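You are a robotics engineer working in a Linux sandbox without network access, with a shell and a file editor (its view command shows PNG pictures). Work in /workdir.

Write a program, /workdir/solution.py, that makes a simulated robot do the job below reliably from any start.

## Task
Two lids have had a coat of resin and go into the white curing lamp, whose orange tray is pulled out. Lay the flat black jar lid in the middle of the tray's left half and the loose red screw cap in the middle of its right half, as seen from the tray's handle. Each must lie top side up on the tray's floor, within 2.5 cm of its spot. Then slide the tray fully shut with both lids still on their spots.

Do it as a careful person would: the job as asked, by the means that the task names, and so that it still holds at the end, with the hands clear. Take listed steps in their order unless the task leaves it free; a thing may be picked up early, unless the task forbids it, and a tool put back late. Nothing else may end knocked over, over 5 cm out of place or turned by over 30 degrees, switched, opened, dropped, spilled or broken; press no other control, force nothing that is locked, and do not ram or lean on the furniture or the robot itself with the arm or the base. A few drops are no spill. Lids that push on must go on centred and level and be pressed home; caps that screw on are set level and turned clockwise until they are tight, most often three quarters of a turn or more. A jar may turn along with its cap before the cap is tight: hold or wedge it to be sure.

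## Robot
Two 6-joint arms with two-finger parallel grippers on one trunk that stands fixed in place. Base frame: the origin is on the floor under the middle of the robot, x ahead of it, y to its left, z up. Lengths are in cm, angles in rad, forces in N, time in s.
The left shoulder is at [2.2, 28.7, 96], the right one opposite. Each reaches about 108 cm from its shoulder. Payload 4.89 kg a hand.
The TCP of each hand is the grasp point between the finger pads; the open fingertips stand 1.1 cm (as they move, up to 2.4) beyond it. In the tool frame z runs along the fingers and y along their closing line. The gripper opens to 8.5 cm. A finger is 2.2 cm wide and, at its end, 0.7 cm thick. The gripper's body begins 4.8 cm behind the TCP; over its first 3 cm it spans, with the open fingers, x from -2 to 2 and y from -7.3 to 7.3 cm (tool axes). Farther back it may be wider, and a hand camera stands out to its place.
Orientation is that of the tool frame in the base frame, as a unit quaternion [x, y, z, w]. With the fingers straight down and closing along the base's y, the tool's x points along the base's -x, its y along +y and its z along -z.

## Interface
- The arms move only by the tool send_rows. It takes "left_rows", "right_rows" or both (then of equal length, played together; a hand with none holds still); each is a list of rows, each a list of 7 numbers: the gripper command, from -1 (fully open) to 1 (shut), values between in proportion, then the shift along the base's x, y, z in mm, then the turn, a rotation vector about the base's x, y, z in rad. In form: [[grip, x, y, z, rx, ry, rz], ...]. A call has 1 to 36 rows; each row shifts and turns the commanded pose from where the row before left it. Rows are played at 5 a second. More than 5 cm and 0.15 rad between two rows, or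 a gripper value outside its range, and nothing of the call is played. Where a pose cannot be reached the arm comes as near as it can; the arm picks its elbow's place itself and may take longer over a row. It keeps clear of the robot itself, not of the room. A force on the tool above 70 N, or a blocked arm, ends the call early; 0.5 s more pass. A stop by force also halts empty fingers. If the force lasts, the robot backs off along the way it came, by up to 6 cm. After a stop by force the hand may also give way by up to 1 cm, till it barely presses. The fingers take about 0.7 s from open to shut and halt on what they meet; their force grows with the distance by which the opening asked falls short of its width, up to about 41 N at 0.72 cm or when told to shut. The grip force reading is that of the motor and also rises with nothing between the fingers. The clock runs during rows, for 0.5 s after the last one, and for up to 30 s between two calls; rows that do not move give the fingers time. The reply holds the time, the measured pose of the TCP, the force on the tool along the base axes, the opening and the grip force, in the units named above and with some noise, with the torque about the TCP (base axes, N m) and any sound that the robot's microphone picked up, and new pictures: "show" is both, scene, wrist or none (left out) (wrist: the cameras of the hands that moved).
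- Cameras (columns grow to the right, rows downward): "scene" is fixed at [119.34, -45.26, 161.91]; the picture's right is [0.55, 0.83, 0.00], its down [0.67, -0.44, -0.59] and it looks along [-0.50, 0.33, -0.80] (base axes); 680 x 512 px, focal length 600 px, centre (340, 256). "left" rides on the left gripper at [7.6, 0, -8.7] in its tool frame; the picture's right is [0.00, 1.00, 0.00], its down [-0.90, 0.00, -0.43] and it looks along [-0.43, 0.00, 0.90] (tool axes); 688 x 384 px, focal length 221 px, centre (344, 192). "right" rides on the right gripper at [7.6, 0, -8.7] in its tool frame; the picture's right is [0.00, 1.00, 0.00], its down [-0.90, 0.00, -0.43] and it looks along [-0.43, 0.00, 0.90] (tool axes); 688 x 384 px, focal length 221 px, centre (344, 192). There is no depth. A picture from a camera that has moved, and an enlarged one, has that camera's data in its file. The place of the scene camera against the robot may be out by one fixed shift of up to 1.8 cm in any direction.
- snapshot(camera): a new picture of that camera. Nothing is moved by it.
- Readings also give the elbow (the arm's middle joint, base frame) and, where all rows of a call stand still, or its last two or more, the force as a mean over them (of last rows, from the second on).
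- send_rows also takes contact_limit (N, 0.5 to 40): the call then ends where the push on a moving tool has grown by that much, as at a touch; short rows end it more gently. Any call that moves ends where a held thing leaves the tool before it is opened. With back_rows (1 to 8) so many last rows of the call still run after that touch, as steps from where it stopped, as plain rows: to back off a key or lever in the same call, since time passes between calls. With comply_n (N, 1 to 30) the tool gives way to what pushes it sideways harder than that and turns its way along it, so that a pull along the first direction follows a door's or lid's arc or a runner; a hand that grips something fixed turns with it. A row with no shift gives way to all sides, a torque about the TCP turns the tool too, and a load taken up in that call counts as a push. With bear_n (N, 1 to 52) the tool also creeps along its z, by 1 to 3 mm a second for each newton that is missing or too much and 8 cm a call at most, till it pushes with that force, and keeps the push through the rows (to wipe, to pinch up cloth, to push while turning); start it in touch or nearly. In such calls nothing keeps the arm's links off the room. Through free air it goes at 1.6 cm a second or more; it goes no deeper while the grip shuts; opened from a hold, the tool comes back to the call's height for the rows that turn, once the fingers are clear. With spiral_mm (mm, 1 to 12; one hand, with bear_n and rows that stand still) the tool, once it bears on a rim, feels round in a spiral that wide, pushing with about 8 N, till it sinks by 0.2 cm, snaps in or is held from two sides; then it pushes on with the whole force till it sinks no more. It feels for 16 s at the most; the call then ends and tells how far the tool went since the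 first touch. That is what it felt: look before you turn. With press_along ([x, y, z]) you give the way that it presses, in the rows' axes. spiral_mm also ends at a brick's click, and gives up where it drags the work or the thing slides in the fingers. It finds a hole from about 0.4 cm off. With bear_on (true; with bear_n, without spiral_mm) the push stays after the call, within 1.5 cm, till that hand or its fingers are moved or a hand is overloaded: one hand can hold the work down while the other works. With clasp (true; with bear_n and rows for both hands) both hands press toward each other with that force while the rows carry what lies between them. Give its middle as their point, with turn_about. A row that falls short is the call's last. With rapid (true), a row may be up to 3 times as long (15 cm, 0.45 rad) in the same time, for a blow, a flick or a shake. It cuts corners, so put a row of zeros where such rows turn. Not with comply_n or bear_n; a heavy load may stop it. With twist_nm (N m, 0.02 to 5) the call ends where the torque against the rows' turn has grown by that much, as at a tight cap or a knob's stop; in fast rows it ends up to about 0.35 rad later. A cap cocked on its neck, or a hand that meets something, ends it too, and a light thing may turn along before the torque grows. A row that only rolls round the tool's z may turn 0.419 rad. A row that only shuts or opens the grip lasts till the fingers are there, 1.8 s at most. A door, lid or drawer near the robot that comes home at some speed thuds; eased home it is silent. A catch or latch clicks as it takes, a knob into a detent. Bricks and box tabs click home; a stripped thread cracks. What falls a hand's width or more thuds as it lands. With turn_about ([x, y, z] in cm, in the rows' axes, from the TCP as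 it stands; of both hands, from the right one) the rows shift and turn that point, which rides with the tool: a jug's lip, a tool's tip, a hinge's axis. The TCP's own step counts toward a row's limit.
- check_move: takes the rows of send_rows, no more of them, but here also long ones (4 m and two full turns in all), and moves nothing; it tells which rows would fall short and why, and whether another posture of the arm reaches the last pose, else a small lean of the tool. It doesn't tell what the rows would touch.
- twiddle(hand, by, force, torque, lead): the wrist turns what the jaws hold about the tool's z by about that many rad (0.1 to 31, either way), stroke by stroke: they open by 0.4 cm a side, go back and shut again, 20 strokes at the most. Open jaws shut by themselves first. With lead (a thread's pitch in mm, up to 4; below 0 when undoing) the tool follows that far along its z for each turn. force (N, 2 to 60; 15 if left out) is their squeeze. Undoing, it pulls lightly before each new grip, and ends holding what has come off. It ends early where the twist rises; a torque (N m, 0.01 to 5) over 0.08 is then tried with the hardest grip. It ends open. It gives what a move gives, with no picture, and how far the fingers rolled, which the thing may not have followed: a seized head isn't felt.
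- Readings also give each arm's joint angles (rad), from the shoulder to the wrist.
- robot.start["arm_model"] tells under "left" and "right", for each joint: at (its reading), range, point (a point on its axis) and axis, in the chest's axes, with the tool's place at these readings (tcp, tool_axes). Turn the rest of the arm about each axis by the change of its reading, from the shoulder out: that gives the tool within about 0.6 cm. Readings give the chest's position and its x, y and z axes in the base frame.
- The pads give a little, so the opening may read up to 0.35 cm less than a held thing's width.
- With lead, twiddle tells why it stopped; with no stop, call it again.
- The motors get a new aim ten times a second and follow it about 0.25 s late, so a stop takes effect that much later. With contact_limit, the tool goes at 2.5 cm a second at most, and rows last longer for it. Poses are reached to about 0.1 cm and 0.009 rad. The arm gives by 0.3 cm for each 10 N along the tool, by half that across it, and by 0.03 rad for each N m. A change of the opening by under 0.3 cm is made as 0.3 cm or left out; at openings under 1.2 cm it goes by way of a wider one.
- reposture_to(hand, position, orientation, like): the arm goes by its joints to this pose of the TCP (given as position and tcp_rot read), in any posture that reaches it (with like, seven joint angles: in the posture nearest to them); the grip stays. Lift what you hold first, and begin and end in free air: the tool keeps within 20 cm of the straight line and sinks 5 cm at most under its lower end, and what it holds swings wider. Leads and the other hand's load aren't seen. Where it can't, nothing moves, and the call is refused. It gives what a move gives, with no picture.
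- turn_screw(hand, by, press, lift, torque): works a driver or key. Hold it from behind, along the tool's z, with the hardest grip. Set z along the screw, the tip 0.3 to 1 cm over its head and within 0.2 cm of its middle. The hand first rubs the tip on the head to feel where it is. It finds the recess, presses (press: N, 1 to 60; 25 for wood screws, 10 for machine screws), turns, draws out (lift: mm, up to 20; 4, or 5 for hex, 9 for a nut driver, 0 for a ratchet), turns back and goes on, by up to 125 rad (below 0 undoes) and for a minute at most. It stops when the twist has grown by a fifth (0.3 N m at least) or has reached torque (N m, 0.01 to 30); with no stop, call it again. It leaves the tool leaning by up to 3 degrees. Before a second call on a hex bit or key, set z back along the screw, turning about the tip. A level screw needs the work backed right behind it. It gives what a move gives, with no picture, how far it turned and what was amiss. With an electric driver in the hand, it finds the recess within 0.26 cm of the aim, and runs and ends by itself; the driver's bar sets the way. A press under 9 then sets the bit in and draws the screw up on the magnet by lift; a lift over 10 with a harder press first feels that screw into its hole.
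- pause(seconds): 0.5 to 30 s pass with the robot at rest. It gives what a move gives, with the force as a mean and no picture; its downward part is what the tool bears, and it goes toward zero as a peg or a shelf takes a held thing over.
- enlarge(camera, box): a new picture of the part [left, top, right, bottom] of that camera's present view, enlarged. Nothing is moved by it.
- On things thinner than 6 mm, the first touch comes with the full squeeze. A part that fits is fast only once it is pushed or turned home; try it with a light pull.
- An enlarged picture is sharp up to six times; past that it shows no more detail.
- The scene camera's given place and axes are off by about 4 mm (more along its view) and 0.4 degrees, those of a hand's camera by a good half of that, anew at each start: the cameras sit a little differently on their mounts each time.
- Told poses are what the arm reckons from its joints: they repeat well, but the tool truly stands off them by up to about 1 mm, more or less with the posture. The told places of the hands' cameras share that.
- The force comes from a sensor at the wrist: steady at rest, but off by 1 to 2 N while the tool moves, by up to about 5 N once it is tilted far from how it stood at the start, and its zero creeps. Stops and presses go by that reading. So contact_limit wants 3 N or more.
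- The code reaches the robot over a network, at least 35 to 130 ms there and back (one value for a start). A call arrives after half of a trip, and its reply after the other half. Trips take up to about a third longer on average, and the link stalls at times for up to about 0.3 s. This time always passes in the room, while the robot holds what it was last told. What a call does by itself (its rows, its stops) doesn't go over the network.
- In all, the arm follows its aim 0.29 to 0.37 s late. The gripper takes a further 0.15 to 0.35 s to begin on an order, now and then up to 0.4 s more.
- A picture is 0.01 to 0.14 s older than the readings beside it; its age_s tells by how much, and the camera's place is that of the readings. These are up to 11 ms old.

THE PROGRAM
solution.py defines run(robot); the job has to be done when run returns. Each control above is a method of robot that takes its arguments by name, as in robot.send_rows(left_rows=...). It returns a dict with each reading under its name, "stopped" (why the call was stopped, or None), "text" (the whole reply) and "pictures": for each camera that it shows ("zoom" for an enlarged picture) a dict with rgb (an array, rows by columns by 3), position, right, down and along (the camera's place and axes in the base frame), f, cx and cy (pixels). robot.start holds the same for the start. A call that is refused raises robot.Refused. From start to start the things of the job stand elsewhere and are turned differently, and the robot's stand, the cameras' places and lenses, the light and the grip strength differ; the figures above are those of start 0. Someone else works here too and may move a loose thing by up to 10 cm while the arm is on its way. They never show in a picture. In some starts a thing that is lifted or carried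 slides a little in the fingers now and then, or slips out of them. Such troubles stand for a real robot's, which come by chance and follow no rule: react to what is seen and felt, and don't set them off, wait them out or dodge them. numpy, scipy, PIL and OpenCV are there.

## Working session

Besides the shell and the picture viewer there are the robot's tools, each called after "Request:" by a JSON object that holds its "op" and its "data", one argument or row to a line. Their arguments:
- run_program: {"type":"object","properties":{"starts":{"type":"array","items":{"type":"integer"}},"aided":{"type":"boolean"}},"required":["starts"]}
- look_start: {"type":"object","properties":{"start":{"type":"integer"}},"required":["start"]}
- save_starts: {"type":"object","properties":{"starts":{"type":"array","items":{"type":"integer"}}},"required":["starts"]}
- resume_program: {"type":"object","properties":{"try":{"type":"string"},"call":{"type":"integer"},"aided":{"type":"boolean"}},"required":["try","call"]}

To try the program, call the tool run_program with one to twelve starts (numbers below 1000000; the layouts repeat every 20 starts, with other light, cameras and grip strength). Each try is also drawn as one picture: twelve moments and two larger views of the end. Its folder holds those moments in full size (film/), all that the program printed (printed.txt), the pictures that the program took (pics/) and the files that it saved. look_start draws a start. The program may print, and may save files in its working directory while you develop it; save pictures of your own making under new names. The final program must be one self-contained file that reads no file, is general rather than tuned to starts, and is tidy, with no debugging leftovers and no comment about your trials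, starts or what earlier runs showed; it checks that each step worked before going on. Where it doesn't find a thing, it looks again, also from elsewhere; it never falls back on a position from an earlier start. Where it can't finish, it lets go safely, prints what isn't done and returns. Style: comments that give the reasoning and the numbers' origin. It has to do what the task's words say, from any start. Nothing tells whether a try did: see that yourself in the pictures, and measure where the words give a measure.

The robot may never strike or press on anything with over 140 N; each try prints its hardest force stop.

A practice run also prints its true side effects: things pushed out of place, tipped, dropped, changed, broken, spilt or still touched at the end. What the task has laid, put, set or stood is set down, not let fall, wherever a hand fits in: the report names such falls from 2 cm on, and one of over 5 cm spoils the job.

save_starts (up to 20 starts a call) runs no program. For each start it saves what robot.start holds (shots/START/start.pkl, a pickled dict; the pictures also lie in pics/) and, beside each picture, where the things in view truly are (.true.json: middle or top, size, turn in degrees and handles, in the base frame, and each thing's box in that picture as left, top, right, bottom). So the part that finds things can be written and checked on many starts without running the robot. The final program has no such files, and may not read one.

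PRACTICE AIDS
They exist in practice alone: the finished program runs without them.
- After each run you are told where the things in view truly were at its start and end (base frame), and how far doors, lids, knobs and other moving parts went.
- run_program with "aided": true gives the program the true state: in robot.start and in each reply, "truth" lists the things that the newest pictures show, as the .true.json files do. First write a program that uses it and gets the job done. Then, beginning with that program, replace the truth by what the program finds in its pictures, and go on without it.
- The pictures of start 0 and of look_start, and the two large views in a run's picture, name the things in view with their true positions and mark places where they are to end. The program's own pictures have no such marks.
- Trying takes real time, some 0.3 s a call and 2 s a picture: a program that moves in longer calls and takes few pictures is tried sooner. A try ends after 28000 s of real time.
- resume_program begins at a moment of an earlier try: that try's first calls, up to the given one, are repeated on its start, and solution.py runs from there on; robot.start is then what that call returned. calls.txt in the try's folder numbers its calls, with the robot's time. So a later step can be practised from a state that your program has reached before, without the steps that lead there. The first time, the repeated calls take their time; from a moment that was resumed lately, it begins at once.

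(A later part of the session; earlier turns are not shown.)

```bash
cd /workdir; cat dev/x_chaos.py; cat dev/build.sh; cat dev/wrap.py
```

```text
# dev only: let the lid fall during carries to its spot, to test the recoveries
import random
NAMES = dict(zip(LIDS, ('jar lid', 'resin canister cap')))
_S = {'drops': {l: 0 for l in LIDS}}
DROPS, ROWS, TRUE_FLIP = 4, (6, 12), False
_carry, _travel, _upside, _bring = Job.carry, Job.travel, Job.upside_down, Job.bring
def carry(self, lid, centre, goal):
    _S.setdefault('rnd', random.Random(int(abs(self.robot.start['right_position'][0]) * 1000)))
    _S['lid'] = lid if self.tray.holds(goal) and not self.tray.holds(centre) and _S['drops'][lid] < DROPS else None
    try: return _carry(self, lid, centre, goal)
    finally: _S['lid'] = None
def travel(self, position, rotation):
    hand = self.hand
    if not (_S.get('lid') and hand.holds_lid()): return _travel(self, position, rotation)
    _S['drops'][_S['lid']] += 1
    rows, pos, rot = [], hand.position, hand.rotation
    for goal, facing in ((np.append(pos[:2], position[2]), rot), (position, rotation)):
        shift, turn = goal - pos, (facing * rot.inv()).as_rotvec()
        count = int(np.linalg.norm(shift) / 3) + 1
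        rows += [[hand.command, *(shift * 10 / count).tolist(), *(turn / count).tolist()] for _ in range(count)]
        pos, rot = goal, facing
    k = max(len(rows) - _S['rnd'].choice([2, 3, 4, 4, 5, 5, 6, 6, 7]), 2)
    rows = (rows + [[0] * 7 for _ in range(3)])[:k + 3]
    hand.command = 1 - 2 * 5.7 / FULL_GAP
    for r in rows[k:]: r[0] = hand.command
    hand.read(self.robot.send_rows(right_rows=rows)); hand.read(self.robot.pause(seconds=0.5))
    note('CHAOS')
    return 'dropped'
def upside_down(self, view, lid, centre):
    got, true = _upside(self, view, lid, centre), self.robot.T[NAMES[lid]]['tilt'] > 90
    _LOG[-1][1]['hollow'] = (LIDS.index(lid), centre, self.hand.mount, self.tray.origin, self.tray.heading)
    if got != true: note('WRONG SIDE', got, true)
    return true if TRUE_FLIP else got
def bring(self, lid):
    t = self.robot.T[NAMES[lid]]
    note('BRING', lid.name[:3], self.tray.from_base(t['centre']).round(1), t['tilt'], self.robot.T['curing lamp drawer']['now'])
    return _bring(self, lid)
Job.carry, Job.travel, Job.upside_down, Job.bring = carry, travel, upside_down, bring
#!/bin/sh
# build.sh dev [extra.py] | final
cd /workdir
if [ "$1" = final ]; then grep -v '# DEV$' dev/core.py > solution.py; else cat dev/core.py dev/wrap.py $2 > solution.py; fi
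python3 -m py_compile solution.py; rm -rf __pycache__


# ======== DEV WRAPPER
import pickle, sys, time
_TXT, _LOG = [], []
np.set_printoptions(precision=2, suppress=True, linewidth=200)
def note(*a):
    _TXT.append('      # ' + ' '.join('%.2f' % x if isinstance(x, (float, np.floating)) else str(x) for x in a))
class _Spy:
    def __init__(self, robot):
        self.r, self.start, self.Refused = robot, robot.start, robot.Refused
        self.T = {t['name']: t for t in robot.start.get('truth', [])}
        self.last = robot.start
    def __getattr__(self, name):
        def call(**k):
            r = getattr(self.r, name)(**k)
            f, names = sys._getframe(1), []
            while f and f.f_code.co_name != 'run': names.append(f.f_code.co_name); f = f.f_back
            tag = '<'.join(names[:3])
            self.T.update({t['name']: t for t in r.get('truth', [])})
            if 'right_position' in r: self.last = r
            if r.get('pictures'): _LOG.append((tag, {**self.last, **r, 'truth': list(self.T.values())}))
            tr = [(self.T[n]['centre'], self.T[n]['tilt']) for n in ('jar lid', 'resin canister cap') if n in self.T]
            if 'curing lamp drawer' in self.T: tr.append(self.T['curing lamp drawer']['now'])
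            if 'right_position' in r:
                ex = [l[:75] for l in r['text'].split('\n') if not l.startswith(('left', 'right', 'chest', 't:'))]
                _TXT.append(f"{r['t']} {tag} {r['right_position']} gap {r['right_finger_gap']} F{r['right_contact_force']} {tr or ''} {ex or ''}")
            else: _TXT.append(f"   pic{len(_LOG)-1} {tag} {tr or ''}")
            return r
        return call
_run = run
def run(robot):
    try: _run(_Spy(robot))
    finally:
        open('steps.txt', 'w').write('\n'.join(_TXT) + '\n'); pickle.dump(_LOG, open('log.pkl', 'wb'))
```

```bash
cd /workdir; sed -n 1,420p dev/core.py
```

```text
"""Lay two lids in the curing lamp's tray and slide the tray shut.

The right hand does the job. The tray is at the end of its reach, so the tool has to lean
forward over the tray's tall front panel, and it picks a lid up with that same lean to keep it
level. The hand is rolled half a turn: its camera then stays clear of the panel and looks
nearly straight down. Lengths are in cm, forces in N, headings and leans in degrees.
"""
from collections import namedtuple
from itertools import product

import cv2
import numpy as np
from scipy.ndimage import map_coordinates
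from scipy.optimize import least_squares
from scipy.spatial.transform import Rotation

UP = np.array([0.0, 0.0, 1.0])

# The lids. Seen from the handle, side +1 is the tray's left half.
Lid = namedtuple("Lid", "name red height side")
LIDS = (Lid("black jar lid", False, 1.5, +1), Lid("red screw cap", True, 2.1, -1))
RADIUS = 2.53
Sighting = namedtuple("Sighting", "match centre axis")

# The lamp's measures, in the tray's frame: the origin is on the table under the middle of the
# orange panel's front face, x points into the lamp, y to the left.
PANEL_HALF, PANEL_FOOT, PANEL_TOP = 10.05, 0.75, 8.2
FLOOR = 1.4                      # the tray's floor over the table
INSIDE = (14.4, 8.3)             # the floor's back end, and half its width
SPOT = (7.4, 3.9)                # the middle of the floor's left half
HANDLE = (-2.9, 0.0, 5.0)        # the middle of the handle's bar, which is 1 cm thick
TRAVEL = 12.5                    # from pulled out to shut
FORECOURT = (-13.0, 0.0, 0.0)    # as near to the handle as the open hand can stand crosswise
LAMP_BOXES = np.array([          # (low corner, high corner) with y mirrored
    [(0.0, -1, 0), (0.5, 10.0, 7.9)],        # panel
    [(-3.4, -1, 4.5), (0.0, 4.4, 5.5)],      # handle
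    [(0.5, 8.3, 0), (14.8, 8.7, 2.7)],       # the tray's side walls
    [(14.4, -1, 0), (14.8, 8.7, 2.7)],       # its back wall
    [(13.0, -1, 7.5), (29.0, 10.0, 9.6)],    # the housing's roof
    [(13.0, 8.9, 0), (29.0, 10.0, 9.6)]])    # its sides

# The gripper. A lid is held in the middle of the pads' last 2.2 cm, which at a lid's width
# is 0.95 cm beyond the TCP, with the fingers' lowest corner just off the ground.
FULL_GAP, PAD_HALF, GRIP_POINT, TIP_ROOM = 8.5, 1.1, 0.95, 0.22
SQUEEZE_GAP = 2 * RADIUS - 0.9   # the full force comes at 0.72 cm short of the width
LOOSE_GAP = 2 * RADIUS + 0.8     # free of the lid, and still inside the tray's wall
WIDE_GAP = 2 * RADIUS + 2.0      # for coming down on a lid in the open
MOST_LEAN = 48                   # leant further forward, the wrist nears the table
AMPLE = 0.5                      # room enough beside the hand: places are seen to 0.25 cm
CRUISE = 12.2                    # TCP over the table: a held lid clears the panel by 1.7 cm

WOOD = (0.30, 0.54)              # the table's log(red / green) and log(green / blue)


class GiveUp(Exception):
    """The job can't be carried on; the text says why."""


def unit(v):
    return v / np.maximum(np.linalg.norm(v, axis=-1, keepdims=True), 1e-9)


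def toward(heading):
    return np.array([np.cos(np.radians(heading)), np.sin(np.radians(heading)), 0.0])


def apart(a, b):
    """The level distance between points."""
    return np.linalg.norm((np.asarray(a) - b)[..., :2], axis=-1)


def grid(reach, step):
    ticks = np.arange(-reach, reach + step / 2, step)
    return np.array([(x, y, 0.0) for x in ticks for y in ticks])


def spokes(axis, count):
    """Unit vectors all round an axis."""
    first = unit(np.cross(axis, [0.36, 0.48, -0.8]))    # any direction that no axis here has
    turns = np.linspace(0, 2 * np.pi, count, endpoint=False)[:, None]
    return first * np.cos(turns) + np.cross(axis, first) * np.sin(turns)


class Tray:
    """The tray's frame in the base frame."""

    def __init__(self, origin, heading):
        self.origin, self.heading = np.array(origin, float), float(heading)
        self.table = self.origin[2]
        self.axes = np.array([toward(heading), toward(heading + 90), UP])

    def to_base(self, points):
        return np.asarray(points, float) @ self.axes + self.origin

    def from_base(self, points):
        return (np.asarray(points) - self.origin) @ self.axes.T

    def holds(self, points):
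        x, y, _ = self.from_base(points).T
        return (x > 0) & (x < INSIDE[0]) & (np.abs(y) < INSIDE[1])

    def roof(self):
        return self.to_base(list(product((13.0, 29.0), (-10.0, 10.0), (7.5, 9.6))))

    def spot(self, lid):
        """Where the lid's centre is to end."""
        return self.to_base([SPOT[0], SPOT[1] * lid.side, FLOOR + lid.height / 2])

    def clearance(self, points):
        """The least distance from the points to the lamp; below 0 inside it."""
        local = self.from_base(points)[:, None]
        local[..., 1] = np.abs(local[..., 1])
        beyond = np.maximum(LAMP_BOXES[:, 0] - local, local - LAMP_BOXES[:, 1])
        return (np.linalg.norm(np.maximum(beyond, 0), axis=2)
                + np.minimum(beyond.max(axis=2), 0)).min()


# ---------------------------------------------------------------- the hand's shape and reach

def attitude(heading, lean):
    """The tool leaning from straight down toward a heading, with its camera on that side."""
    return Rotation.from_euler("ZYX", [heading, -lean, 180], degrees=True)


def fingertip(gap):
    """How far the tips stand beyond the TCP: they swing out on an arc as they shut."""
    return np.interp(gap, [0, 2.5, 5.1, 7.0, FULL_GAP], [2.4, 2.35, 2.05, 1.6, 1.1])


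def finger_sections(gap):
    """The corners of both fingers' cross-sections from tip to root: [side, section, corner]."""
    tip, half = fingertip(gap), gap / 2
    sections = [(PAD_HALF, half, half + 0.75, tip), (PAD_HALF, half, half + 1.4, tip - 3.5),
                (1.4, half, half + 3.0, tip - 4.6), (1.95, 0.9, half + 3.5, -6.3)]
    return np.array([[[(x, side * y, z) for x in (-width, 0, width) for y in (inner, outer)]
                      for width, inner, outer, z in sections] for side in (-1, 1)])


def hand_points(gap):
    """Points on the fingers, on the block under the wrist and on the camera (tool frame)."""
    sections = finger_sections(gap)
    fingers = np.linspace(sections[:, :-1], sections[:, 1:], 8).reshape(-1, 3)
    block = product(np.linspace(-5.4, -2, 7), (-2.5, 2.5), (-8.5, -10.5, -12.5))
    camera = product((6.4, 9.6), (-2, 2), (-8.2, -11.5))
    return np.vstack([fingers, list(block), list(camera)])


def spare_reach(position, rotation):
    """How much farther the right arm could stretch in this pose; below 0 it is out of reach.

    The lengths are those of robot.start["arm_model"]: the shoulder's axes cross at
    (6, -42, 96), upper arm and forearm make 81.7, the wrist steps 13.4 aside and 10 on, and
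    the tool is 24.2 long. The last joint ends 5 degrees short of half a turn; 7 are kept.
    """
    x, _, z = rotation.as_matrix().T
    wrist = position - 24.2 * z - (6.0, -42.0, 96.0)
    pan = np.arctan2(wrist[1], wrist[0]) - np.arcsin(13.4 / max(np.hypot(*wrist[:2]), 13.4))
    aside = toward(np.degrees(pan) + 90)
    onward = unit(np.cross(z, aside))
    if -90 < np.degrees(np.arctan2(np.cross(onward, x) @ z, onward @ x)) < 7:
        return -np.inf
    return 81.7 - np.linalg.norm(wrist - 10.0 * onward - 13.4 * aside)


class Grip(namedtuple("Grip", "heading lean")):
    """A hold across the middle of a lying lid."""

    def pose(self, lid, centre):
        lean = np.radians(self.lean)
        drop = fingertip(2 * RADIUS) * np.cos(lean) + PAD_HALF * abs(np.sin(lean))
        return (centre - toward(self.heading) * GRIP_POINT * np.sin(lean)
                + UP * (drop + TIP_ROOM - lid.height / 2)), attitude(self.heading, self.lean)


# A quarter turn apart, and across the arm, where its wrist stays off the table. The camera
# allows less lean to its side than the block does to the other.
TURNING_GRIPS = (Grip(-82, 55), Grip(-82, -35))


# ---------------------------------------------------------------- seeing

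def sample(image, pixels):
    return map_coordinates(image, [pixels[..., 1], pixels[..., 0]], order=1)


class View:
    """A picture with its camera. Colours are log ratios, which light and shade leave alone."""

    def __init__(self, picture, shift=0.0):
        self.eye = np.array(picture["position"], float) + shift
        self.axes = np.array([picture[k] for k in ("right", "down", "along")], float)
        self.focal = picture["f"]
        self.centre = np.array([picture["cx"], picture["cy"]]) - 0.5
        logs = np.log(cv2.GaussianBlur(np.float32(picture["rgb"]), (0, 0), 0.7) + 5)
        self.light = logs.mean(axis=2)
        self.red, self.yellow = logs[..., 0] - logs[..., 1], logs[..., 1] - logs[..., 2]
        wood = (np.abs(self.red - WOOD[0]) < 0.2) & (np.abs(self.yellow - WOOD[1]) < 0.25)
        if wood.mean() > 0.2:    # the wood in view takes out the camera's colour cast
            self.red += WOOD[0] - np.median(self.red[wood])
            self.yellow += WOOD[1] - np.median(self.yellow[wood])
        self.open = np.ones_like(self.light)

    def project(self, points):
        local = (points - self.eye) @ self.axes.T
        return self.centre + self.focal * local[..., :2] / np.maximum(local[..., 2:], 0.1)

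    def hide(self, corners):
        """Mark what a solid covers, and 4 px round it, as telling nothing."""
        hull = cv2.convexHull(np.int32(self.project(corners).round()))
        cv2.fillConvexPoly(self.open, hull, 0)
        cv2.polylines(self.open, [hull], True, 0, 9)

    def hide_hand(self, position, rotation, gap):
        """The hand is as black as the jar lid."""
        parts = [side[k:k + 2].reshape(-1, 3) for side in finger_sections(gap) for k in range(3)]
        palm = list(product((-1.7, 1.7), (-3, 3), (-4.8, -7.0)))
        for part in parts + [palm]:
            self.hide(position + rotation.apply(part))

    def likeness(self, lid):
        """0 to 1 for each pixel. The jar lid is told by having no hue, as it may glare white."""
        if lid.red:    # the cap reads about 1.2, pink 0.45, wood and orange below 0
            return np.clip((self.red - np.abs(self.yellow)) / 0.7, 0, 1)
        return np.clip(1.5 - np.hypot(self.red - 0.05, self.yellow - 0.05) / 0.3, 0, 1)


def mount_error(view, position, rotation, gap):
    """How far the hand's camera sits off its told place (tool axes).

    The pads' grey rims, 4 cm long and 1.25 cm toward the camera, are always in view: find
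    the shift that lays their inner and rear edges on the steps from black to grey.
    """
    heel, edge, inward = fingertip(gap) - 4.0, [], []
    for side in (-1, 1):
        edge += [(1.25, side * gap / 2, heel + z) for z in np.linspace(0.3, 3.2, 12)]
        edge += [(1.25, side * (gap / 2 + y), heel) for y in np.linspace(0.15, 0.55, 6)]
        inward += [(0, side * 0.1, 0)] * 12 + [(0, 0, 0.1)] * 6
    edge, inward = position + rotation.apply(edge), rotation.apply(inward)
    best = np.zeros(3)
    for step in (0.1, 0.02):
        shifts = best + step * (np.indices((17, 17, 17)).reshape(3, -1).T - 8)
        seen = edge - rotation.apply(shifts)[:, None]
        contrast = np.tanh(sample(view.light, view.project(seen + inward))
                           - sample(view.light, view.project(seen - inward))).mean(axis=1)
        best = shifts[contrast.argmax()]
    return best if contrast.max() > 0.45 else np.zeros(3)


def find_tray(view, table=None):
    """The tray whose panel best fills an orange patch, or None; its size gives the distance."""
    orange = np.uint8((view.red > 0.65) & (view.yellow > 0.6 * view.red) & (view.open > 0))
    orange = cv2.morphologyEx(orange, cv2.MORPH_OPEN, np.ones((3, 3), np.uint8))
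    patches, _ = cv2.findContours(orange, cv2.RETR_EXTERNAL, cv2.CHAIN_APPROX_NONE)
    ways = spokes(UP, 24)[:, :2].T

    def tray(pose):
        return Tray([pose[0], pose[1], pose[2] if table is None else table], pose[3])

    def corners(pose):
        return view.project(tray(pose).to_base(
            [(0, PANEL_HALF, PANEL_FOOT), (0, PANEL_HALF, PANEL_TOP),
             (0, -PANEL_HALF, PANEL_TOP), (0, -PANEL_HALF, PANEL_FOOT)]))

    def extent_misses(pose, outline):
        return (corners(pose) @ ways).max(axis=0) - (outline @ ways).max(axis=0)

    def edge_misses(pose, outline):
        quad = corners(pose)
        normals = unit(np.roll(quad, -1, axis=0) - quad)[:, ::-1] * (1, -1)
        return ((outline[:, None] - quad) * normals).sum(axis=2).max(axis=1) + 0.5

    for patch in sorted(patches, key=cv2.contourArea, reverse=True)[:3]:
        if cv2.contourArea(patch) < 400:
            break
        hull = cv2.convexHull(patch)    # leave out the notches that the handle makes
        outline = np.array([p for p in patch[:, 0].astype(float)
                            if cv2.pointPolygonTest(hull, tuple(p), True) < 4])
        sight = np.append(outline.mean(axis=0) - view.centre, view.focal) @ view.axes
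        sight *= 2 * PANEL_HALF / np.ptp(outline, axis=0).max()
        pose = [*(view.eye + sight - UP * PANEL_TOP / 2), np.degrees(np.arctan2(sight[1], sight[0]))]
        pose = least_squares(extent_misses, pose, args=(outline,)).x
        pose = least_squares(edge_misses, pose, args=(outline,), loss="cauchy").x
        filled = cv2.contourArea(patch) / max(cv2.contourArea(np.float32(corners(pose))), 1)
        if np.mean(np.abs(edge_misses(pose, outline)) < 2.5) > 0.7 and 0.7 < filled < 1.15:
            return tray(pose)
    return None


def outline_match(view, lid, centres, axis, slack, count):
    """For each centre, the share of the lid's outline that shows as an edge (1 at best)."""
    out, to_eye = spokes(axis, count), view.eye - centres
    waist = centres[:, None] + RADIUS * out
    # The outline runs along the far rim where the side is in view, else along the near rim.
    side_seen = np.sign(((view.eye - waist) * out).sum(axis=2, keepdims=True))
    nearer = axis * np.sign(to_eye @ axis)[:, None, None]
    rim = view.project(waist - side_seen * nearer * lid.height / 2)
    ring, middle = view.project(waist), view.project(centres)[:, None]
    normal = unit(np.roll(ring, -1, axis=1) - np.roll(ring, 1, axis=1))[..., ::-1] * (1, -1)
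    normal *= np.sign((normal * (ring - middle)).sum(axis=2, keepdims=True))
    normal *= np.maximum(slack * view.focal / np.linalg.norm(to_eye, axis=1), 1.5)[:, None, None]
    inner, outer, like = rim - normal, rim + normal, view.likeness(lid)
    step = sample(like, inner) - sample(like, outer)
    if not lid.red:    # on the grey tray, black differs only by being darker
        step = np.maximum(step, sample(view.light, outer) - sample(view.light, inner))
    seen = sample(view.open, inner) * sample(view.open, outer)
    edge = np.tanh(step / 0.4) * sample(like, (rim + middle) / 2)
    return (edge * seen).sum(axis=1) / np.maximum(seen.sum(axis=1), 0.7 * count)


def fit_lid(view, lid, tray, near, reach, axis):
    """The likeliest place for the lid with this axis, resting on the table or in the tray."""
    best, rest = np.array(near, float), RADIUS * np.hypot(*axis[:2]) + lid.height / 2 * axis[2]
    for span, step, slack, count in ((reach, 0.4, 0.45, 16), (0.4, 0.05, 0.2, 48)):
        centres = best + grid(span, step)
        centres[:, 2] = tray.table + FLOOR * tray.holds(centres) + rest
        centres = centres[sample(view.likeness(lid) * view.open, view.project(centres)) > 0.4]
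        if not len(centres):
            return Sighting(0.0, best, axis)
        best = centres[outline_match(view, lid, centres, axis, slack, count).argmax()]
    return Sighting(outline_match(view, lid, best[None], axis, 0.3, 48)[0], best, axis)


def find_lid(view, lid, tray, near, reach, tilted=False):
    """The lid lying flat, or else leaning or on its edge; None if nothing matches well.

    Other dark shapes match a flat lid to 0.6 at most, and a tilted one to 0.72.
    """
    axes = [unit(out + rise * UP) for out in spokes(UP, 24) for rise in (0.05, 0.5, 1.4)]
    best = max((fit_lid(view, lid, tray, near, reach, axis) for axis in (axes if tilted else [UP])),
               key=lambda sighting: sighting.match)
    note("find", lid.name, tray.from_base(best.centre), best.match, best.axis if tilted else "")  # DEV
    return best if best.match > (0.76 if tilted else 0.7) else None


def shows_hollow(view, lid, centre):
    """Whether the lid in this enlarged view lies upside down.

    Then its wall is 0.3 to 0.8 lighter (log) than the hollow in it, where a top is even to 0.1.
    The wall is only 0.2 cm thick, so the outline is first fitted finely, in place and in size.
    """
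    for span, step in ((0.5, 0.1), (0.15, 0.025)):
        centres = centre + grid(span, step)
        centres = np.vstack([centres + (view.eye - centres) * nearer
                             for nearer in np.linspace(-0.03, 0.03, 7)])
        centre = centres[outline_match(view, lid, centres, UP, 2 * step, 48).argmax()]
    top, out = centre + UP * lid.height / 2, spokes(UP, 120)
    wall, hollow = (sample(view.light, view.project(top + (RADIUS - inset) * out))
                    for inset in (0.13, 0.45))
    note("hollow", lid.name, np.median(wall - hollow))  # DEV
    return np.median(wall - hollow) > 0.15


# ---------------------------------------------------------------- moving

class Hand:
    """The right hand, with its latest readings."""

    def __init__(self, robot):
        self.robot, self.command, self.mount = robot, -1.0, np.zeros(3)
        self.read(robot.start)

    def read(self, reply):
        self.position = np.array(reply["right_position"], float)
        self.rotation = Rotation.from_quat(reply["right_tcp_rot"])
        self.gap = reply["right_finger_gap"]
        return reply["stopped"]

    def move(self, *poses, step=3.0, touch=None, press=None):
        """Go straight from pose to pose, by step cm a row. Returns why it stopped, or None.

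        touch is the force that ends the move, press the force to keep up downward.
        """
        rows, position, rotation = [], self.position, self.rotation
        for goal, facing in poses:
            shift, turn = goal - position, (facing * rotation.inv()).as_rotvec()
            count = int(max(np.linalg.norm(shift) / step, np.linalg.norm(turn) / 0.12)) + 1
            rows += [[self.command, *(shift * 10 / count).tolist(), *(turn / count).tolist()]] * count
            position, rotation = goal, facing
        rows.append([self.command] + [0.0] * 6)    # the arm lags by 0.3 s; let it settle
        how = {"contact_limit": touch} if touch else {}
        if press:
            how.update(bear_n=press, press_along=[0, 0, -1])
        for first in range(0, len(rows), 36):
            stopped = self.read(self.robot.send_rows(right_rows=rows[first:first + 36], **how))
            if stopped:
                return stopped
        return None

    def shift(self, by, **how):
        return self.move((self.position + by, self.rotation), **how)

    def open_to(self, gap):
        if abs(1 - 2 * gap / FULL_GAP - self.command) > 0.01:
            self.command = 1 - 2 * gap / FULL_GAP
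            self.read(self.robot.send_rows(right_rows=[[self.command] + [0.0] * 6] * 2))

    def holds_lid(self):
        """Empty fingers reach the squeezing gap; a lid keeps them near its own width."""
        return SQUEEZE_GAP + 0.25 < self.gap < 2 * RADIUS + 0.45

    def look(self):
        picture = self.robot.snapshot(camera="right")["pictures"]["right"]
        view = View(picture, self.rotation.apply(self.mount))
        view.hide_hand(self.position, self.rotation, self.gap)
        return view

    def look_closely(self, view, centre):
        """An enlarged view of the 8 cm round a point of the present view."""
        pixels = np.clip(view.project(centre + 4 * spokes(UP, 16)), 0, view.light.shape[::-1])
        box = [int(edge) for edge in (*pixels.min(axis=0), *pixels.max(axis=0))]
        picture = self.robot.enlarge(camera="right", box=box)["pictures"]["zoom"]
        return View(picture, self.rotation.apply(self.mount))


def reachable(position, heading, lean):
    """The pose in reach that is nearest to this one: turned and leant, or else less far out."""
    changes = sorted(product(range(0, 61, 2), range(0, 31, 2)), key=sum)
    for back, (turn, more) in product(range(0, 31, 3), changes):
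        pose = position - (back, 0, 0), attitude(heading - turn, min(lean + more, MOST_LEAN))
        if spare_reach(*pose) > 0.5:
```

```bash
cd /workdir; sed -n 421,900p dev/core.py
```

```text
            return pose
    raise GiveUp(f"the hand can't reach {np.round(position, 1)}")


def turning_poses(lid, centre):
    """The hand's poses to turn a lid over: take it, stand it up, take it anew, lay it down."""
    (start, forward), (end, backward) = (grip.pose(lid, centre) for grip in TURNING_GRIPS)
    quarter, on_edge = backward * forward.inv(), centre + UP * (RADIUS - lid.height / 2)
    return [(start, forward), (on_edge + quarter.apply(start - centre), backward),
            (on_edge + quarter.inv().apply(end - centre), forward), (end, backward)]


def raised(pose, by):
    return pose[0] + UP * by, pose[1]


def roomiest(choices, room):
    """Of choices in order of liking, the first with the most room; None if none has any."""
    best, most = None, 0.0
    for choice in choices:
        leeway = room(choice)
        if leeway > most + 0.01:
            best, most = choice, leeway
        if most >= AMPLE:
            break
    return best


# ---------------------------------------------------------------- the job

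class Job:
    def __init__(self, robot):
        self.robot, self.hand = robot, Hand(robot)
        self.tray = self.pulled_out = None    # the tray now, and as it was found
        self.seen = {}         # where each lid was last seen
        self.placed = set()    # the lids that were set down on their spots and still lie there
        self.cramped = []      # places of a lid where the fingers met something beside it

    # ------------------------------------------------------------ getting about

    def get_ready(self):
        """Lift both hands over the tallest things, the left one aside, and roll the right."""
        _, y, z = self.robot.start["left_position"]
        aside = self.robot.send_rows(left_rows=[[-1, 0, 0, max(114 - z, 0), 0, 0, 0]] * 10
                                     + [[-1, 0, max(42 - y, 0), 0, 0, 0, 0]] * 10)
        if aside["stopped"] or self.hand.shift(UP * (108 - self.hand.position[2])):
            raise GiveUp("an arm is blocked")
        position, rotation = reachable(np.array([76.0, -20.0, 108.0]), 0, 36)
        self.hand.read(self.robot.reposture_to(
            hand="right", position=position.tolist(), orientation=rotation.as_quat().tolist(),
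            like=[0.1, 0.4, 0.0, 1.5, 2.4, 1.6, -2.9]))    # elbow up, last joint half a turn on
        if np.linalg.norm(self.hand.position - position) > 2:
            raise GiveUp("the right arm did not get to its working posture")
        self.hand.mount = mount_error(self.hand.look(), self.hand.position, self.hand.rotation,
                                      self.hand.gap)
        note("mount", self.hand.mount)  # DEV

    def travel(self, position, rotation):
        """Go up to cruising height, across, and down to the pose. Returns why it stopped."""
        height = self.tray.table + CRUISE
        start, end = (np.append(p[:2], max(p[2], height)) for p in (self.hand.position, position))
        return self.hand.move((start, self.hand.rotation), (end, rotation), (position, rotation))

    def look_down_on(self, point, height):
        """A view from over the point, with the TCP so high over the table."""
        position = np.append(point[:2], self.tray.table + height) - 2 * self.tray.axes[0]
        self.travel(*reachable(position, self.tray.heading, 30))
        view = self.hand.look()
        view.hide(self.tray.roof())    # its display and key are dark, too
        return view

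    # ------------------------------------------------------------ finding things

    def find_lamp(self):
        """Look over the space in front of the robot, from further places if need be."""
        for place in ((76, -20), (62, -20), (70, 5), (70, -45), (48, -30)):
            self.hand.move(reachable(np.array([*place, 108.0]), 0, 36))
            self.tray = find_tray(self.hand.look())
            if self.tray:
                self.measure_tray(table=None)
                self.pulled_out = self.tray
                return
        raise GiveUp("the lamp's orange tray is nowhere to be seen")

    def measure_tray(self, table):
        """Measure the tray anew from close in front, where its panel shows large."""
        for place in ((-8, 0, 14), (-12, -4, 16), (-20, 3, 24)):
            self.travel(*reachable(self.tray.to_base(place), self.tray.heading, 45))
            tray = find_tray(self.hand.look(), table)
            if tray:
                note("tray", tray.origin, tray.heading)  # DEV
                self.tray = tray
                return
        raise GiveUp("the tray is no longer to be seen")

    def lookouts(self, lid):
        """Points to look down on, with heights: the lid's last place, then all round."""
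        if lid in self.seen:
            yield self.seen[lid], CRUISE
        for x, y in ((-16, 0), (5, 0), (-4, -18), (-4, 14), (-30, -6)):
            yield self.tray.to_base((x, y, 0)), 24

    def search(self, lid):
        """A sighting of the lid that a look from close above bears out, and that view."""
        for tilted in (False, True):
            for point, height in self.lookouts(lid):
                for _ in range(4):
                    under_handle = self.tray.clearance([point + 4 * UP]) < 1.5
                    view = self.look_down_on(point - 7 * under_handle * self.tray.axes[0], height)
                    found = find_lid(view, lid, self.tray, point, 26, tilted)
                    if not found:
                        break
                    if height == CRUISE and apart(found.centre, point) < 2.5:
                        self.seen[lid] = found.centre
                        return found, view
                    point, height = found.centre, CRUISE
        raise GiveUp(f"the {lid.name} is nowhere to be seen")

    def upside_down(self, view, lid, centre):
        return shows_hollow(self.hand.look_closely(view, centre), lid, centre)

    def check_placed(self):
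        """Strike off a lid that isn't top side up on its spot. 1.5 cm leaves 1 for errors."""
        short_of_spots = self.tray.to_base((SPOT[0] - 3.5, 0, 0))    # so no finger hides a lid
        view = self.look_down_on(short_of_spots, CRUISE)
        for lid in sorted(self.placed):
            found = find_lid(view, lid, self.tray, self.tray.spot(lid), 16)
            if found:
                self.seen[lid] = found.centre
            if (not found or apart(found.centre, self.tray.spot(lid)) > 1.5
                    or self.upside_down(view, lid, found.centre)):
                self.placed.remove(lid)

    # ------------------------------------------------------------ finding room

    def clearance(self, lid, points):
        """The least distance from the points to the lamp or to the other lid."""
        points = np.array(points)
        return min([self.tray.clearance(points)] + [
            np.maximum(apart(points, centre) - RADIUS, points[:, 2] - centre[2] - other.height / 2).min()
            for other, centre in self.seen.items() if other != lid])

    def hand_room(self, lid, poses, gap):
        """The hand's least leeway in these poses. 0.35 cm of spare reach count as ample."""
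        reach = 2 * min(spare_reach(*pose) for pose in poses) - 0.2
        if reach <= 0:
            return reach
        shape = hand_points(gap)
        return min(reach, self.clearance(lid, np.vstack([p + turn.apply(shape) for p, turn in poses])))

    def grip_room(self, lid, centre, grip, gap):
        """The leeway for coming down on a lid here with this grip, and for rising again."""
        return self.hand_room(lid, [raised(grip.pose(lid, centre), z) for z in (0, 2, 4)], gap)

    def openness(self, lid, point):
        """How good a place is for a lid: clear of things, and near where it is handled."""
        home = self.tray.spot(lid) if self.tray.holds(point) else self.tray.to_base(FORECOURT)
        room = self.clearance(lid, [np.append(point[:2], self.tray.table + z) for z in (1.5, 5)])
        return min(room, 7) - 0.3 * apart(point, home)

    def spot_taken(self, lid):
        return self.clearance(lid, [self.tray.spot(lid)]) < RADIUS + 1.2

    def opening(self, centre):
        return LOOSE_GAP if self.tray.holds(centre) else WIDE_GAP

    def plan_carry(self, lid, centre, goal):
        """Grips to take the lid and to lay it, of one lean so that it stays level; or None."""
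        def taking_room(grip):
            return self.grip_room(lid, centre, grip, self.opening(centre))

        def laying_room(grip):
            return self.grip_room(lid, goal, grip, LOOSE_GAP)

        def pairs():
            for lean in (*range(20, 42, 2), *range(18, 2, -2)):
                grips = [Grip(self.tray.heading - turn, lean) for turn in range(0, 93, 4)]
                pair = roomiest(grips, taking_room), roomiest(grips, laying_room)
                if all(pair):
                    yield pair

        overhead = np.append(centre[:2], self.tray.table + HANDLE[2])
        if (self.tray.clearance([overhead]) < RADIUS + 0.1
                or any(apart(centre, place) < 2 for place in self.cramped)):
            return None
        return roomiest(pairs(), lambda pair: min(taking_room(pair[0]), laying_room(pair[1])))

    def clear_place(self, lid):
        """A place before the handle with room to turn the lid over, and the barest wood round it."""
        view = self.look_down_on(self.tray.to_base(FORECOURT), 24)
        litter = view.open * (np.hypot(view.red - WOOD[0], view.yellow - WOOD[1]) > 0.25)

        def merit(place):
            swept = place + grid(1, 0.1) * (5, 11, 0)    # by the fingers, the camera and the block
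            swept = swept[apart(swept, self.seen[lid]) > RADIUS + 1]
            room = self.hand_room(lid, turning_poses(lid, place), WIDE_GAP)
            return (min(room, 1, self.clearance(lid, [place]) - RADIUS - 1)
                    - 5 * sample(litter, view.project(swept)).mean()
                    - 0.01 * apart(place, self.tray.to_base(FORECOURT)))

        return max(self.tray.to_base(FORECOURT + grid(8, 2) + UP * lid.height / 2), key=merit)

    # ------------------------------------------------------------ handling a lid

    def still_at(self, lid, centre):
        """False if a new look shows that the lid has been moved."""
        found = find_lid(self.hand.look(), lid, self.tray, centre, 12)
        if found and apart(found.centre, centre) > 0.7:
            self.seen[lid] = found.centre
            return False
        return True

    def close_on_lid(self):
        """Squeeze. A gap well under the lid's width means a miss, or a hold off its middle."""
        self.hand.open_to(SQUEEZE_GAP)
        if abs(self.hand.gap - 2 * RADIUS) > 0.3:
            self.hand.open_to(LOOSE_GAP)
        return self.hand.holds_lid()

    def pick(self, lid, centre, grip):
        """Take the lid, looking before coming down and before closing that it is still there."""
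        pose = grip.pose(lid, centre)
        self.hand.open_to(self.opening(centre))
        if self.travel(*raised(pose, 6)) or not self.still_at(lid, centre):
            return False
        if self.hand.move(pose, touch=5) and self.hand.move(pose, step=0.2, touch=7):
            self.cramped.append(centre)
            return False
        return self.still_at(lid, centre) and self.close_on_lid()

    def lower(self, pose):
        """Let the held lid down till it is borne. Tells whether that is at the pose's height."""
        def landed():
            return self.hand.position[2] < pose[0][2] + 0.5

        if self.hand.holds_lid():
            self.hand.move(raised(pose, 0.9), touch=5)
        for touch in (3.5, 6):    # noise, or a lid that has tipped in the fingers, ends it early
            if self.hand.holds_lid() and not landed():
                self.hand.move(raised(pose, -1.5), step=0.12, touch=touch)
        return self.hand.holds_lid() and landed()

    def carry(self, lid, centre, goal, grips):
        """Take the lid and set it down at the goal, or put it back if something is in the way."""
        if not self.pick(lid, centre, grips[0]):
            return False
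        for place, grip in ((goal, grips[1]), (centre, grips[0])):
            position, rotation = grip.pose(lid, place)
            above = np.append(position[:2], self.tray.table + CRUISE)
            above -= 0.6 * self.tray.axes[0]    # up there the arm reaches 0.4 cm less far
            laid = not self.travel(above, rotation) and self.lower((position, rotation))
            if laid or not self.hand.holds_lid():
                break
        self.seen[lid] = place if laid else np.append(self.hand.position[:2], centre[2])
        self.hand.open_to(LOOSE_GAP)
        if apart(self.hand.position, above) < 2:
            self.hand.move((above, rotation), step=1.5)
        return laid and place is goal

    def draw(self, lid, top, span, way):
        """Set the shut fingers lightly on the lid, within span of its top's middle, and pull."""
        def path(choice):
            offset, lean, turn = choice
            rotation = attitude(self.tray.heading - turn, lean)
            on = top + offset - rotation.apply([-PAD_HALF, 0, fingertip(0)])
            return [(p, rotation) for p in (on - rotation.apply([0, 0, 3]), on, on + way)]

        def room(choice):
            before, on, after = path(choice)
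            return self.hand_room(lid, [raised(on, -lid.height), raised(after, -lid.height), on] + [
                raised(pose, z) for pose in (before, after) for z in (0, 2, 4)], 0)

        offsets = [np.zeros(3), *(spokes(UP, 8) * span / 2), *(spokes(UP, 8) * span)]
        choice = roomiest(product(offsets, range(12, MOST_LEAN + 1, 4), (0, 8, 24)), room)
        note("draw", choice, way)  # DEV
        if not choice:
            raise GiveUp(f"the hand has no room at the {lid.name}")
        before, on, _ = path(choice)
        self.hand.open_to(0)
        self.travel(*raised(before, 2))
        self.hand.move(before, raised(on, 0.7), touch=5)
        self.hand.move(raised(on, -lid.height), step=0.12, touch=4)
        self.hand.shift(way, step=0.25, press=3.5)
        self.hand.shift(3 * UP, step=1)
        self.travel(*raised((self.hand.position, self.hand.rotation), 4))
        self.hand.open_to(WIDE_GAP)

    def draw_clear(self, lid, centre):
        """Draw a lid that the fingers can't get round into the open, by up to 4 cm."""
        ways = grid(4, 0.25)
        allowed = np.linalg.norm(ways, axis=1) <= 4
        if self.tray.holds(centre):    # more than 1 N of the pull inward would slide the tray
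            allowed &= ways[:, 0] <= 0.3 * np.abs(ways[:, 1])
        ways = ways[allowed] @ self.tray.axes
        ways = ways[self.tray.holds(centre + ways) == self.tray.holds(centre)]
        self.draw(lid, centre + UP * lid.height / 2, 1.5,
                  max(ways, key=lambda way: self.openness(lid, centre + way)))

    def topple(self, lid, found):
        """Draw a lid that leans or stands on its edge to its open side, so that it lies flat."""
        way = max((sign * 3.5 * unit(found.axis * (1, 1, 0)) for sign in (1, -1)),
                  key=lambda way: self.openness(lid, found.centre + way) + way @ found.axis)
        rise = min(RADIUS, lid.height / 2 / found.axis[2])
        self.draw(lid, found.centre + UP * rise, 0.4, way)

    def turn_over(self, lid, centre):
        """Turn the lid by two quarters. In between it stands on its edge, fenced by the fingers."""
        taken, stood, retaken, laid = turning_poses(lid, centre)
        if not self.pick(lid, centre, TURNING_GRIPS[0]):
            return
        self.hand.move(raised(taken, 3.3), raised(stood, 1.5))
        stands = self.lower(stood)
        self.hand.open_to(LOOSE_GAP)
        if stands and not self.hand.move(retaken) and self.close_on_lid():
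            self.hand.move(raised(retaken, 1.5), raised(laid, 3.3))
            self.lower(laid)
            self.hand.open_to(LOOSE_GAP)

    def bring(self, lid):
        """Look how the lid lies now, and take the next step toward having it on its spot."""
        found, view = self.search(lid)
        centre = found.centre
        for other in set(LIDS) - {lid}:
            beside = find_lid(view, other, self.tray, centre, 16)
            if beside:
                self.seen[other] = beside.centre
        if found.axis[2] < 1:
            self.topple(lid, found)
            return
        upside_down = self.upside_down(view, lid, centre)
        if not upside_down and not self.spot_taken(lid):
            grips = self.plan_carry(lid, centre, self.tray.spot(lid))
            note("plan", grips)  # DEV
            if grips:
                if self.carry(lid, centre, self.tray.spot(lid), grips):
                    self.placed.add(lid)
                return
        # It can't go straight to its spot, so it goes to the open table first.
        place = self.clear_place(lid)
        grips = self.plan_carry(lid, centre, place)
        note("plan", grips)  # DEV
        if not grips:
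            self.draw_clear(lid, centre)
        elif self.carry(lid, centre, place, grips) and upside_down:
            self.turn_over(lid, place)

    def load(self):
        """Work on the lids till both are placed; a fall can cost a lid four more steps."""
        for _ in range(20):
            self.bring(min((lid for lid in LIDS if lid not in self.placed), key=self.spot_taken))
            if self.placed:
                self.check_placed()
            self.measure_tray(self.tray.table)
            if len(self.placed) == len(LIDS):
                return
        raise GiveUp("the lids did not stay on their spots")

    # ------------------------------------------------------------ shutting the tray

    def shut(self):
        """Push the handle home with the ends of the shut fingers, too slowly to shift a lid."""
        inward = self.tray.axes[0]
        home = self.tray.origin + inward * (TRAVEL - max(self.pulled_out.from_base(self.tray.origin)[0], 0))
        self.hand.open_to(0)
        for force in (8, 14):    # the tray slides at about 1 N
            left, bar = (home - self.tray.origin) @ inward, self.tray.to_base(HANDLE)
            _, rotation = reachable(bar + (left - 1) * inward, self.tray.heading, MOST_LEAN)
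            touching = bar - rotation.apply([0, 0, fingertip(0) + 0.5])
            self.travel(touching - 3 * inward + 2 * UP, rotation)
            self.hand.move((touching - 1.5 * inward, rotation), touch=force)
            felt = (self.hand.move((touching + (left - 0.6) * inward, rotation), step=0.4, touch=force)
                    or self.hand.move((touching + (TRAVEL + 1) * inward, rotation), step=0.05, touch=force))
            self.hand.shift(UP - 4 * inward, step=1.5)
            self.tray = Tray(home, self.tray.heading)
            self.measure_tray(self.tray.table)
            if felt and (home - self.tray.origin) @ inward < 0.3:
                return
        raise GiveUp("the tray does not slide home")

    def let_go(self):
        """Set down what is still held, right where it is, and lift the hand clear."""
        if self.hand.holds_lid():
            self.hand.shift(UP * (self.tray.table - self.hand.position[2]), step=0.3, touch=5)
            self.hand.open_to(LOOSE_GAP)
        if self.tray:
            self.hand.shift(UP * max(self.tray.table + CRUISE - self.hand.position[2], 0), touch=10)


def run(robot):
    job = Job(robot)
    try:
        job.get_ready()
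        job.find_lamp()
        job.load()
        job.shut()
        print("Done: both lids lie on their spots and the tray is shut.")
    except (GiveUp, robot.Refused) as why:
        undone = [f"the {lid.name} is not laid on its spot" for lid in LIDS if lid not in job.placed]
        print(f"Not done: {', '.join(undone + ['the tray is not shut'])} ({why}).")
        job.let_go()
```

```bash
cd /workdir; sed -i 's/def carry(self, lid, centre, goal):/def carry(self, lid, centre, goal, grips):/; s/_carry(self, lid, centre, goal)/_carry(self, lid, centre, goal, grips)/' dev/x_chaos.py; dev/build.sh dev; cat dev/story.py; cat dev/sum.py; cat dev/ed.py; ls runs | tail -20
```

```text
import sys,glob,re
for d in sorted(glob.glob(f'/workdir/runs/{sys.argv[1]}*')):
    print(d.split('/')[-1],end='');last=None
    for l in open(d+'/steps.txt'):
        w=None
        if '# BRING' in l: print('\n  ',re.sub(r' +',' ',l.split('BRING')[1].strip()),end=' :');last=None
        elif '# hollow' in l: w='h'+l.split()[-1]
        elif 'CHAOS' in l: w='CHAOS'
        elif 'WRONG' in l: w='WRONG'
        elif 'left the tool' in l and 'travel<carry<carry' not in l: w='SLIP'
        elif 'topple' in l: w='topple'
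        elif '# draw' in l: w='draw'+re.sub(r' +',' ',l[l.rindex('['):].strip())
        elif 'turn_over' in l: w='turn'
        elif 'stopped' in l and not re.search('set_down|shut|move<draw|travel<carry<carry',l): w='STOP:'+l.split()[1]
        elif 'thud' in l and 'shut' in l: w='thud'
        elif 'short' in l or 'reach' in l: w='SHORT:'+l.split()[1]
        if w and w!=last: print(' '+w,end='');last=w
    print()
import sys,glob,re
for d in sorted(glob.glob(f'/workdir/runs/{sys.argv[1]}*')):
    try: L=open(d+'/steps.txt').read().split('\n')
    except FileNotFoundError: print(d,'no steps');continue
    ev=[l for l in L if ('left the tool' in l or 'heard' in l or ('stopped' in l and 'lower' not in l and 'shut' not in l) or 'short' in l or 'reach' in l)]
    print(d.split('/')[-1],sum('open_to<pick' in l for l in L)//2,'picks')
    for l in ev[:8]: print('   ',l[:260])
class Ed:
    def __init__(s,f='/workdir/dev/core.py'): s.f=f;s.s=open(f).read()
    def rep(s,a,b):
        assert s.s.count(a)==1,(s.s.count(a),a)
        s.s=s.s.replace(a,b)
    def between(s,a,b,new):
        i=s.s.index(a);j=s.s.index(b,i) if b else len(s.s)
        s.s=s.s[:i]+new+s.s[j:]
    def save(s): open(s.f,'w').write(s.s)
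007_start33
007_start34
007_start35
007_start36
007_start37
008_start20
008_start27
008_start28
008_start31
008_start33
008_start35
009_start40
009_start41
009_start42
010_start43
010_start44
010_start45
010_start46
010_start53
010_start60
```

Request:
{"op": "run_program", "data": {
  "starts": [44],
  "aided": true
}}

```text
start 44: the program ran to its end; ended at 99 s after 57 calls; force stops 0; side effects: none; picture: runs/011_start44/film.png
truly, at the start (base frame, cm): jar lid middle [82.0, -10.0, 78.7], turned -90.0 degrees; curing lamp tray top [105.9, -17.0, 79.3], turned -90.0 degrees; resin canister cap middle [85.0, -24.0, 79.0], turned -90.0 degrees; curing lamp drawer middle [103.2, -17.0, 80.8], slid to 12.5 (shut 0.0, open 12.5); spray bottle trigger middle [43.7, 16.4, 100.5], turned to -0.0 degrees (shut 0.0, open 20.0); spray bottle middle [45.0, 13.0, 91.5], turned -70.0 degrees; sanding block middle [73.0, -30.0, 79.5], turned -10.0 degrees; dosing cup middle [49.0, 30.0, 82.1], turned -90.0 degrees; wax tin middle [57.0, -2.0, 79.2], turned -90.0 degrees; sponge middle [35.0, 28.0, 79.6]; cotton cloth middle [41.2, -24.2, 78.1], its own corners [[28.1, -12.5, 78.1], [29.3, -36.4, 78.1], [53.5, -35.4, 78.1], [52.3, -11.5, 78.1]], 100% lying open; felt polishing pad middle [59.0, -14.0, 80.2], turned -90.0 degrees; stirring stick middle [37.0, -1.0, 78.1], turned -87.0 degrees; resin coaster middle [72.0, -16.0, 78.4], turned -10.0 degrees; resin coaster middle [73.0, -3.0, 78.4], turned -50.0 degrees; stirring stick middle [33.5, -1.0, 78.1], turned -91.0 degrees
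truly, at the end (base frame, cm): jar lid middle [118.8, -13.0, 80.2], turned -97.0 degrees; resin canister cap middle [118.9, -20.8, 80.5], turned -90.0 degrees; curing lamp drawer middle [115.7, -17.0, 80.8], slid to -0.0 (shut 0.0, open 12.5); start key middle [116.0, -21.5, 87.5], slid to -0.0 (shut 0.0, open 0.2); curing lamp middle [120.0, -17.0, 82.7], turned -90.0 degrees; spirit level middle [107.0, -2.0, 80.0], turned -2.0 degrees; spray bottle trigger middle [43.7, 16.4, 100.5], turned to -0.0 degrees (shut 0.0, open 20.0); resin coaster middle [72.0, -16.0, 78.4], turned -10.0 degrees; latex glove middle [61.9, 57.8, 84.6]; dosing cup middle [49.0, 30.0, 82.1], turned -90.0 degrees; latex glove middle [60.9, 60.6, 85.3]; sanding block middle [73.0, -30.0, 79.5], turned -10.0 degrees; resin coaster middle [73.0, -3.0, 78.4], turned -50.0 degrees; glove box middle [62.3, 56.9, 81.3], turned -84.0 degrees; spray bottle middle [45.0, 13.0, 91.5], turned -70.0 degrees; sponge middle [35.0, 28.0, 79.6]
truly, parts that move: curing lamp drawer slides from 0 (shut) to 125 (open) mm: 125 at the start, -0 to 125 on the way, -0 at the end; spray bottle trigger turns from 0 (shut) to 20 (open) degrees: -0 at the start, -0 to -0 on the way, -0 at the end; start key slides from 0 (shut) to 2 (open) mm: -0 at the start, -0 to -0 on the way, -0 at the end
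Done: both lids lie on their spots and the tray is shut.
```

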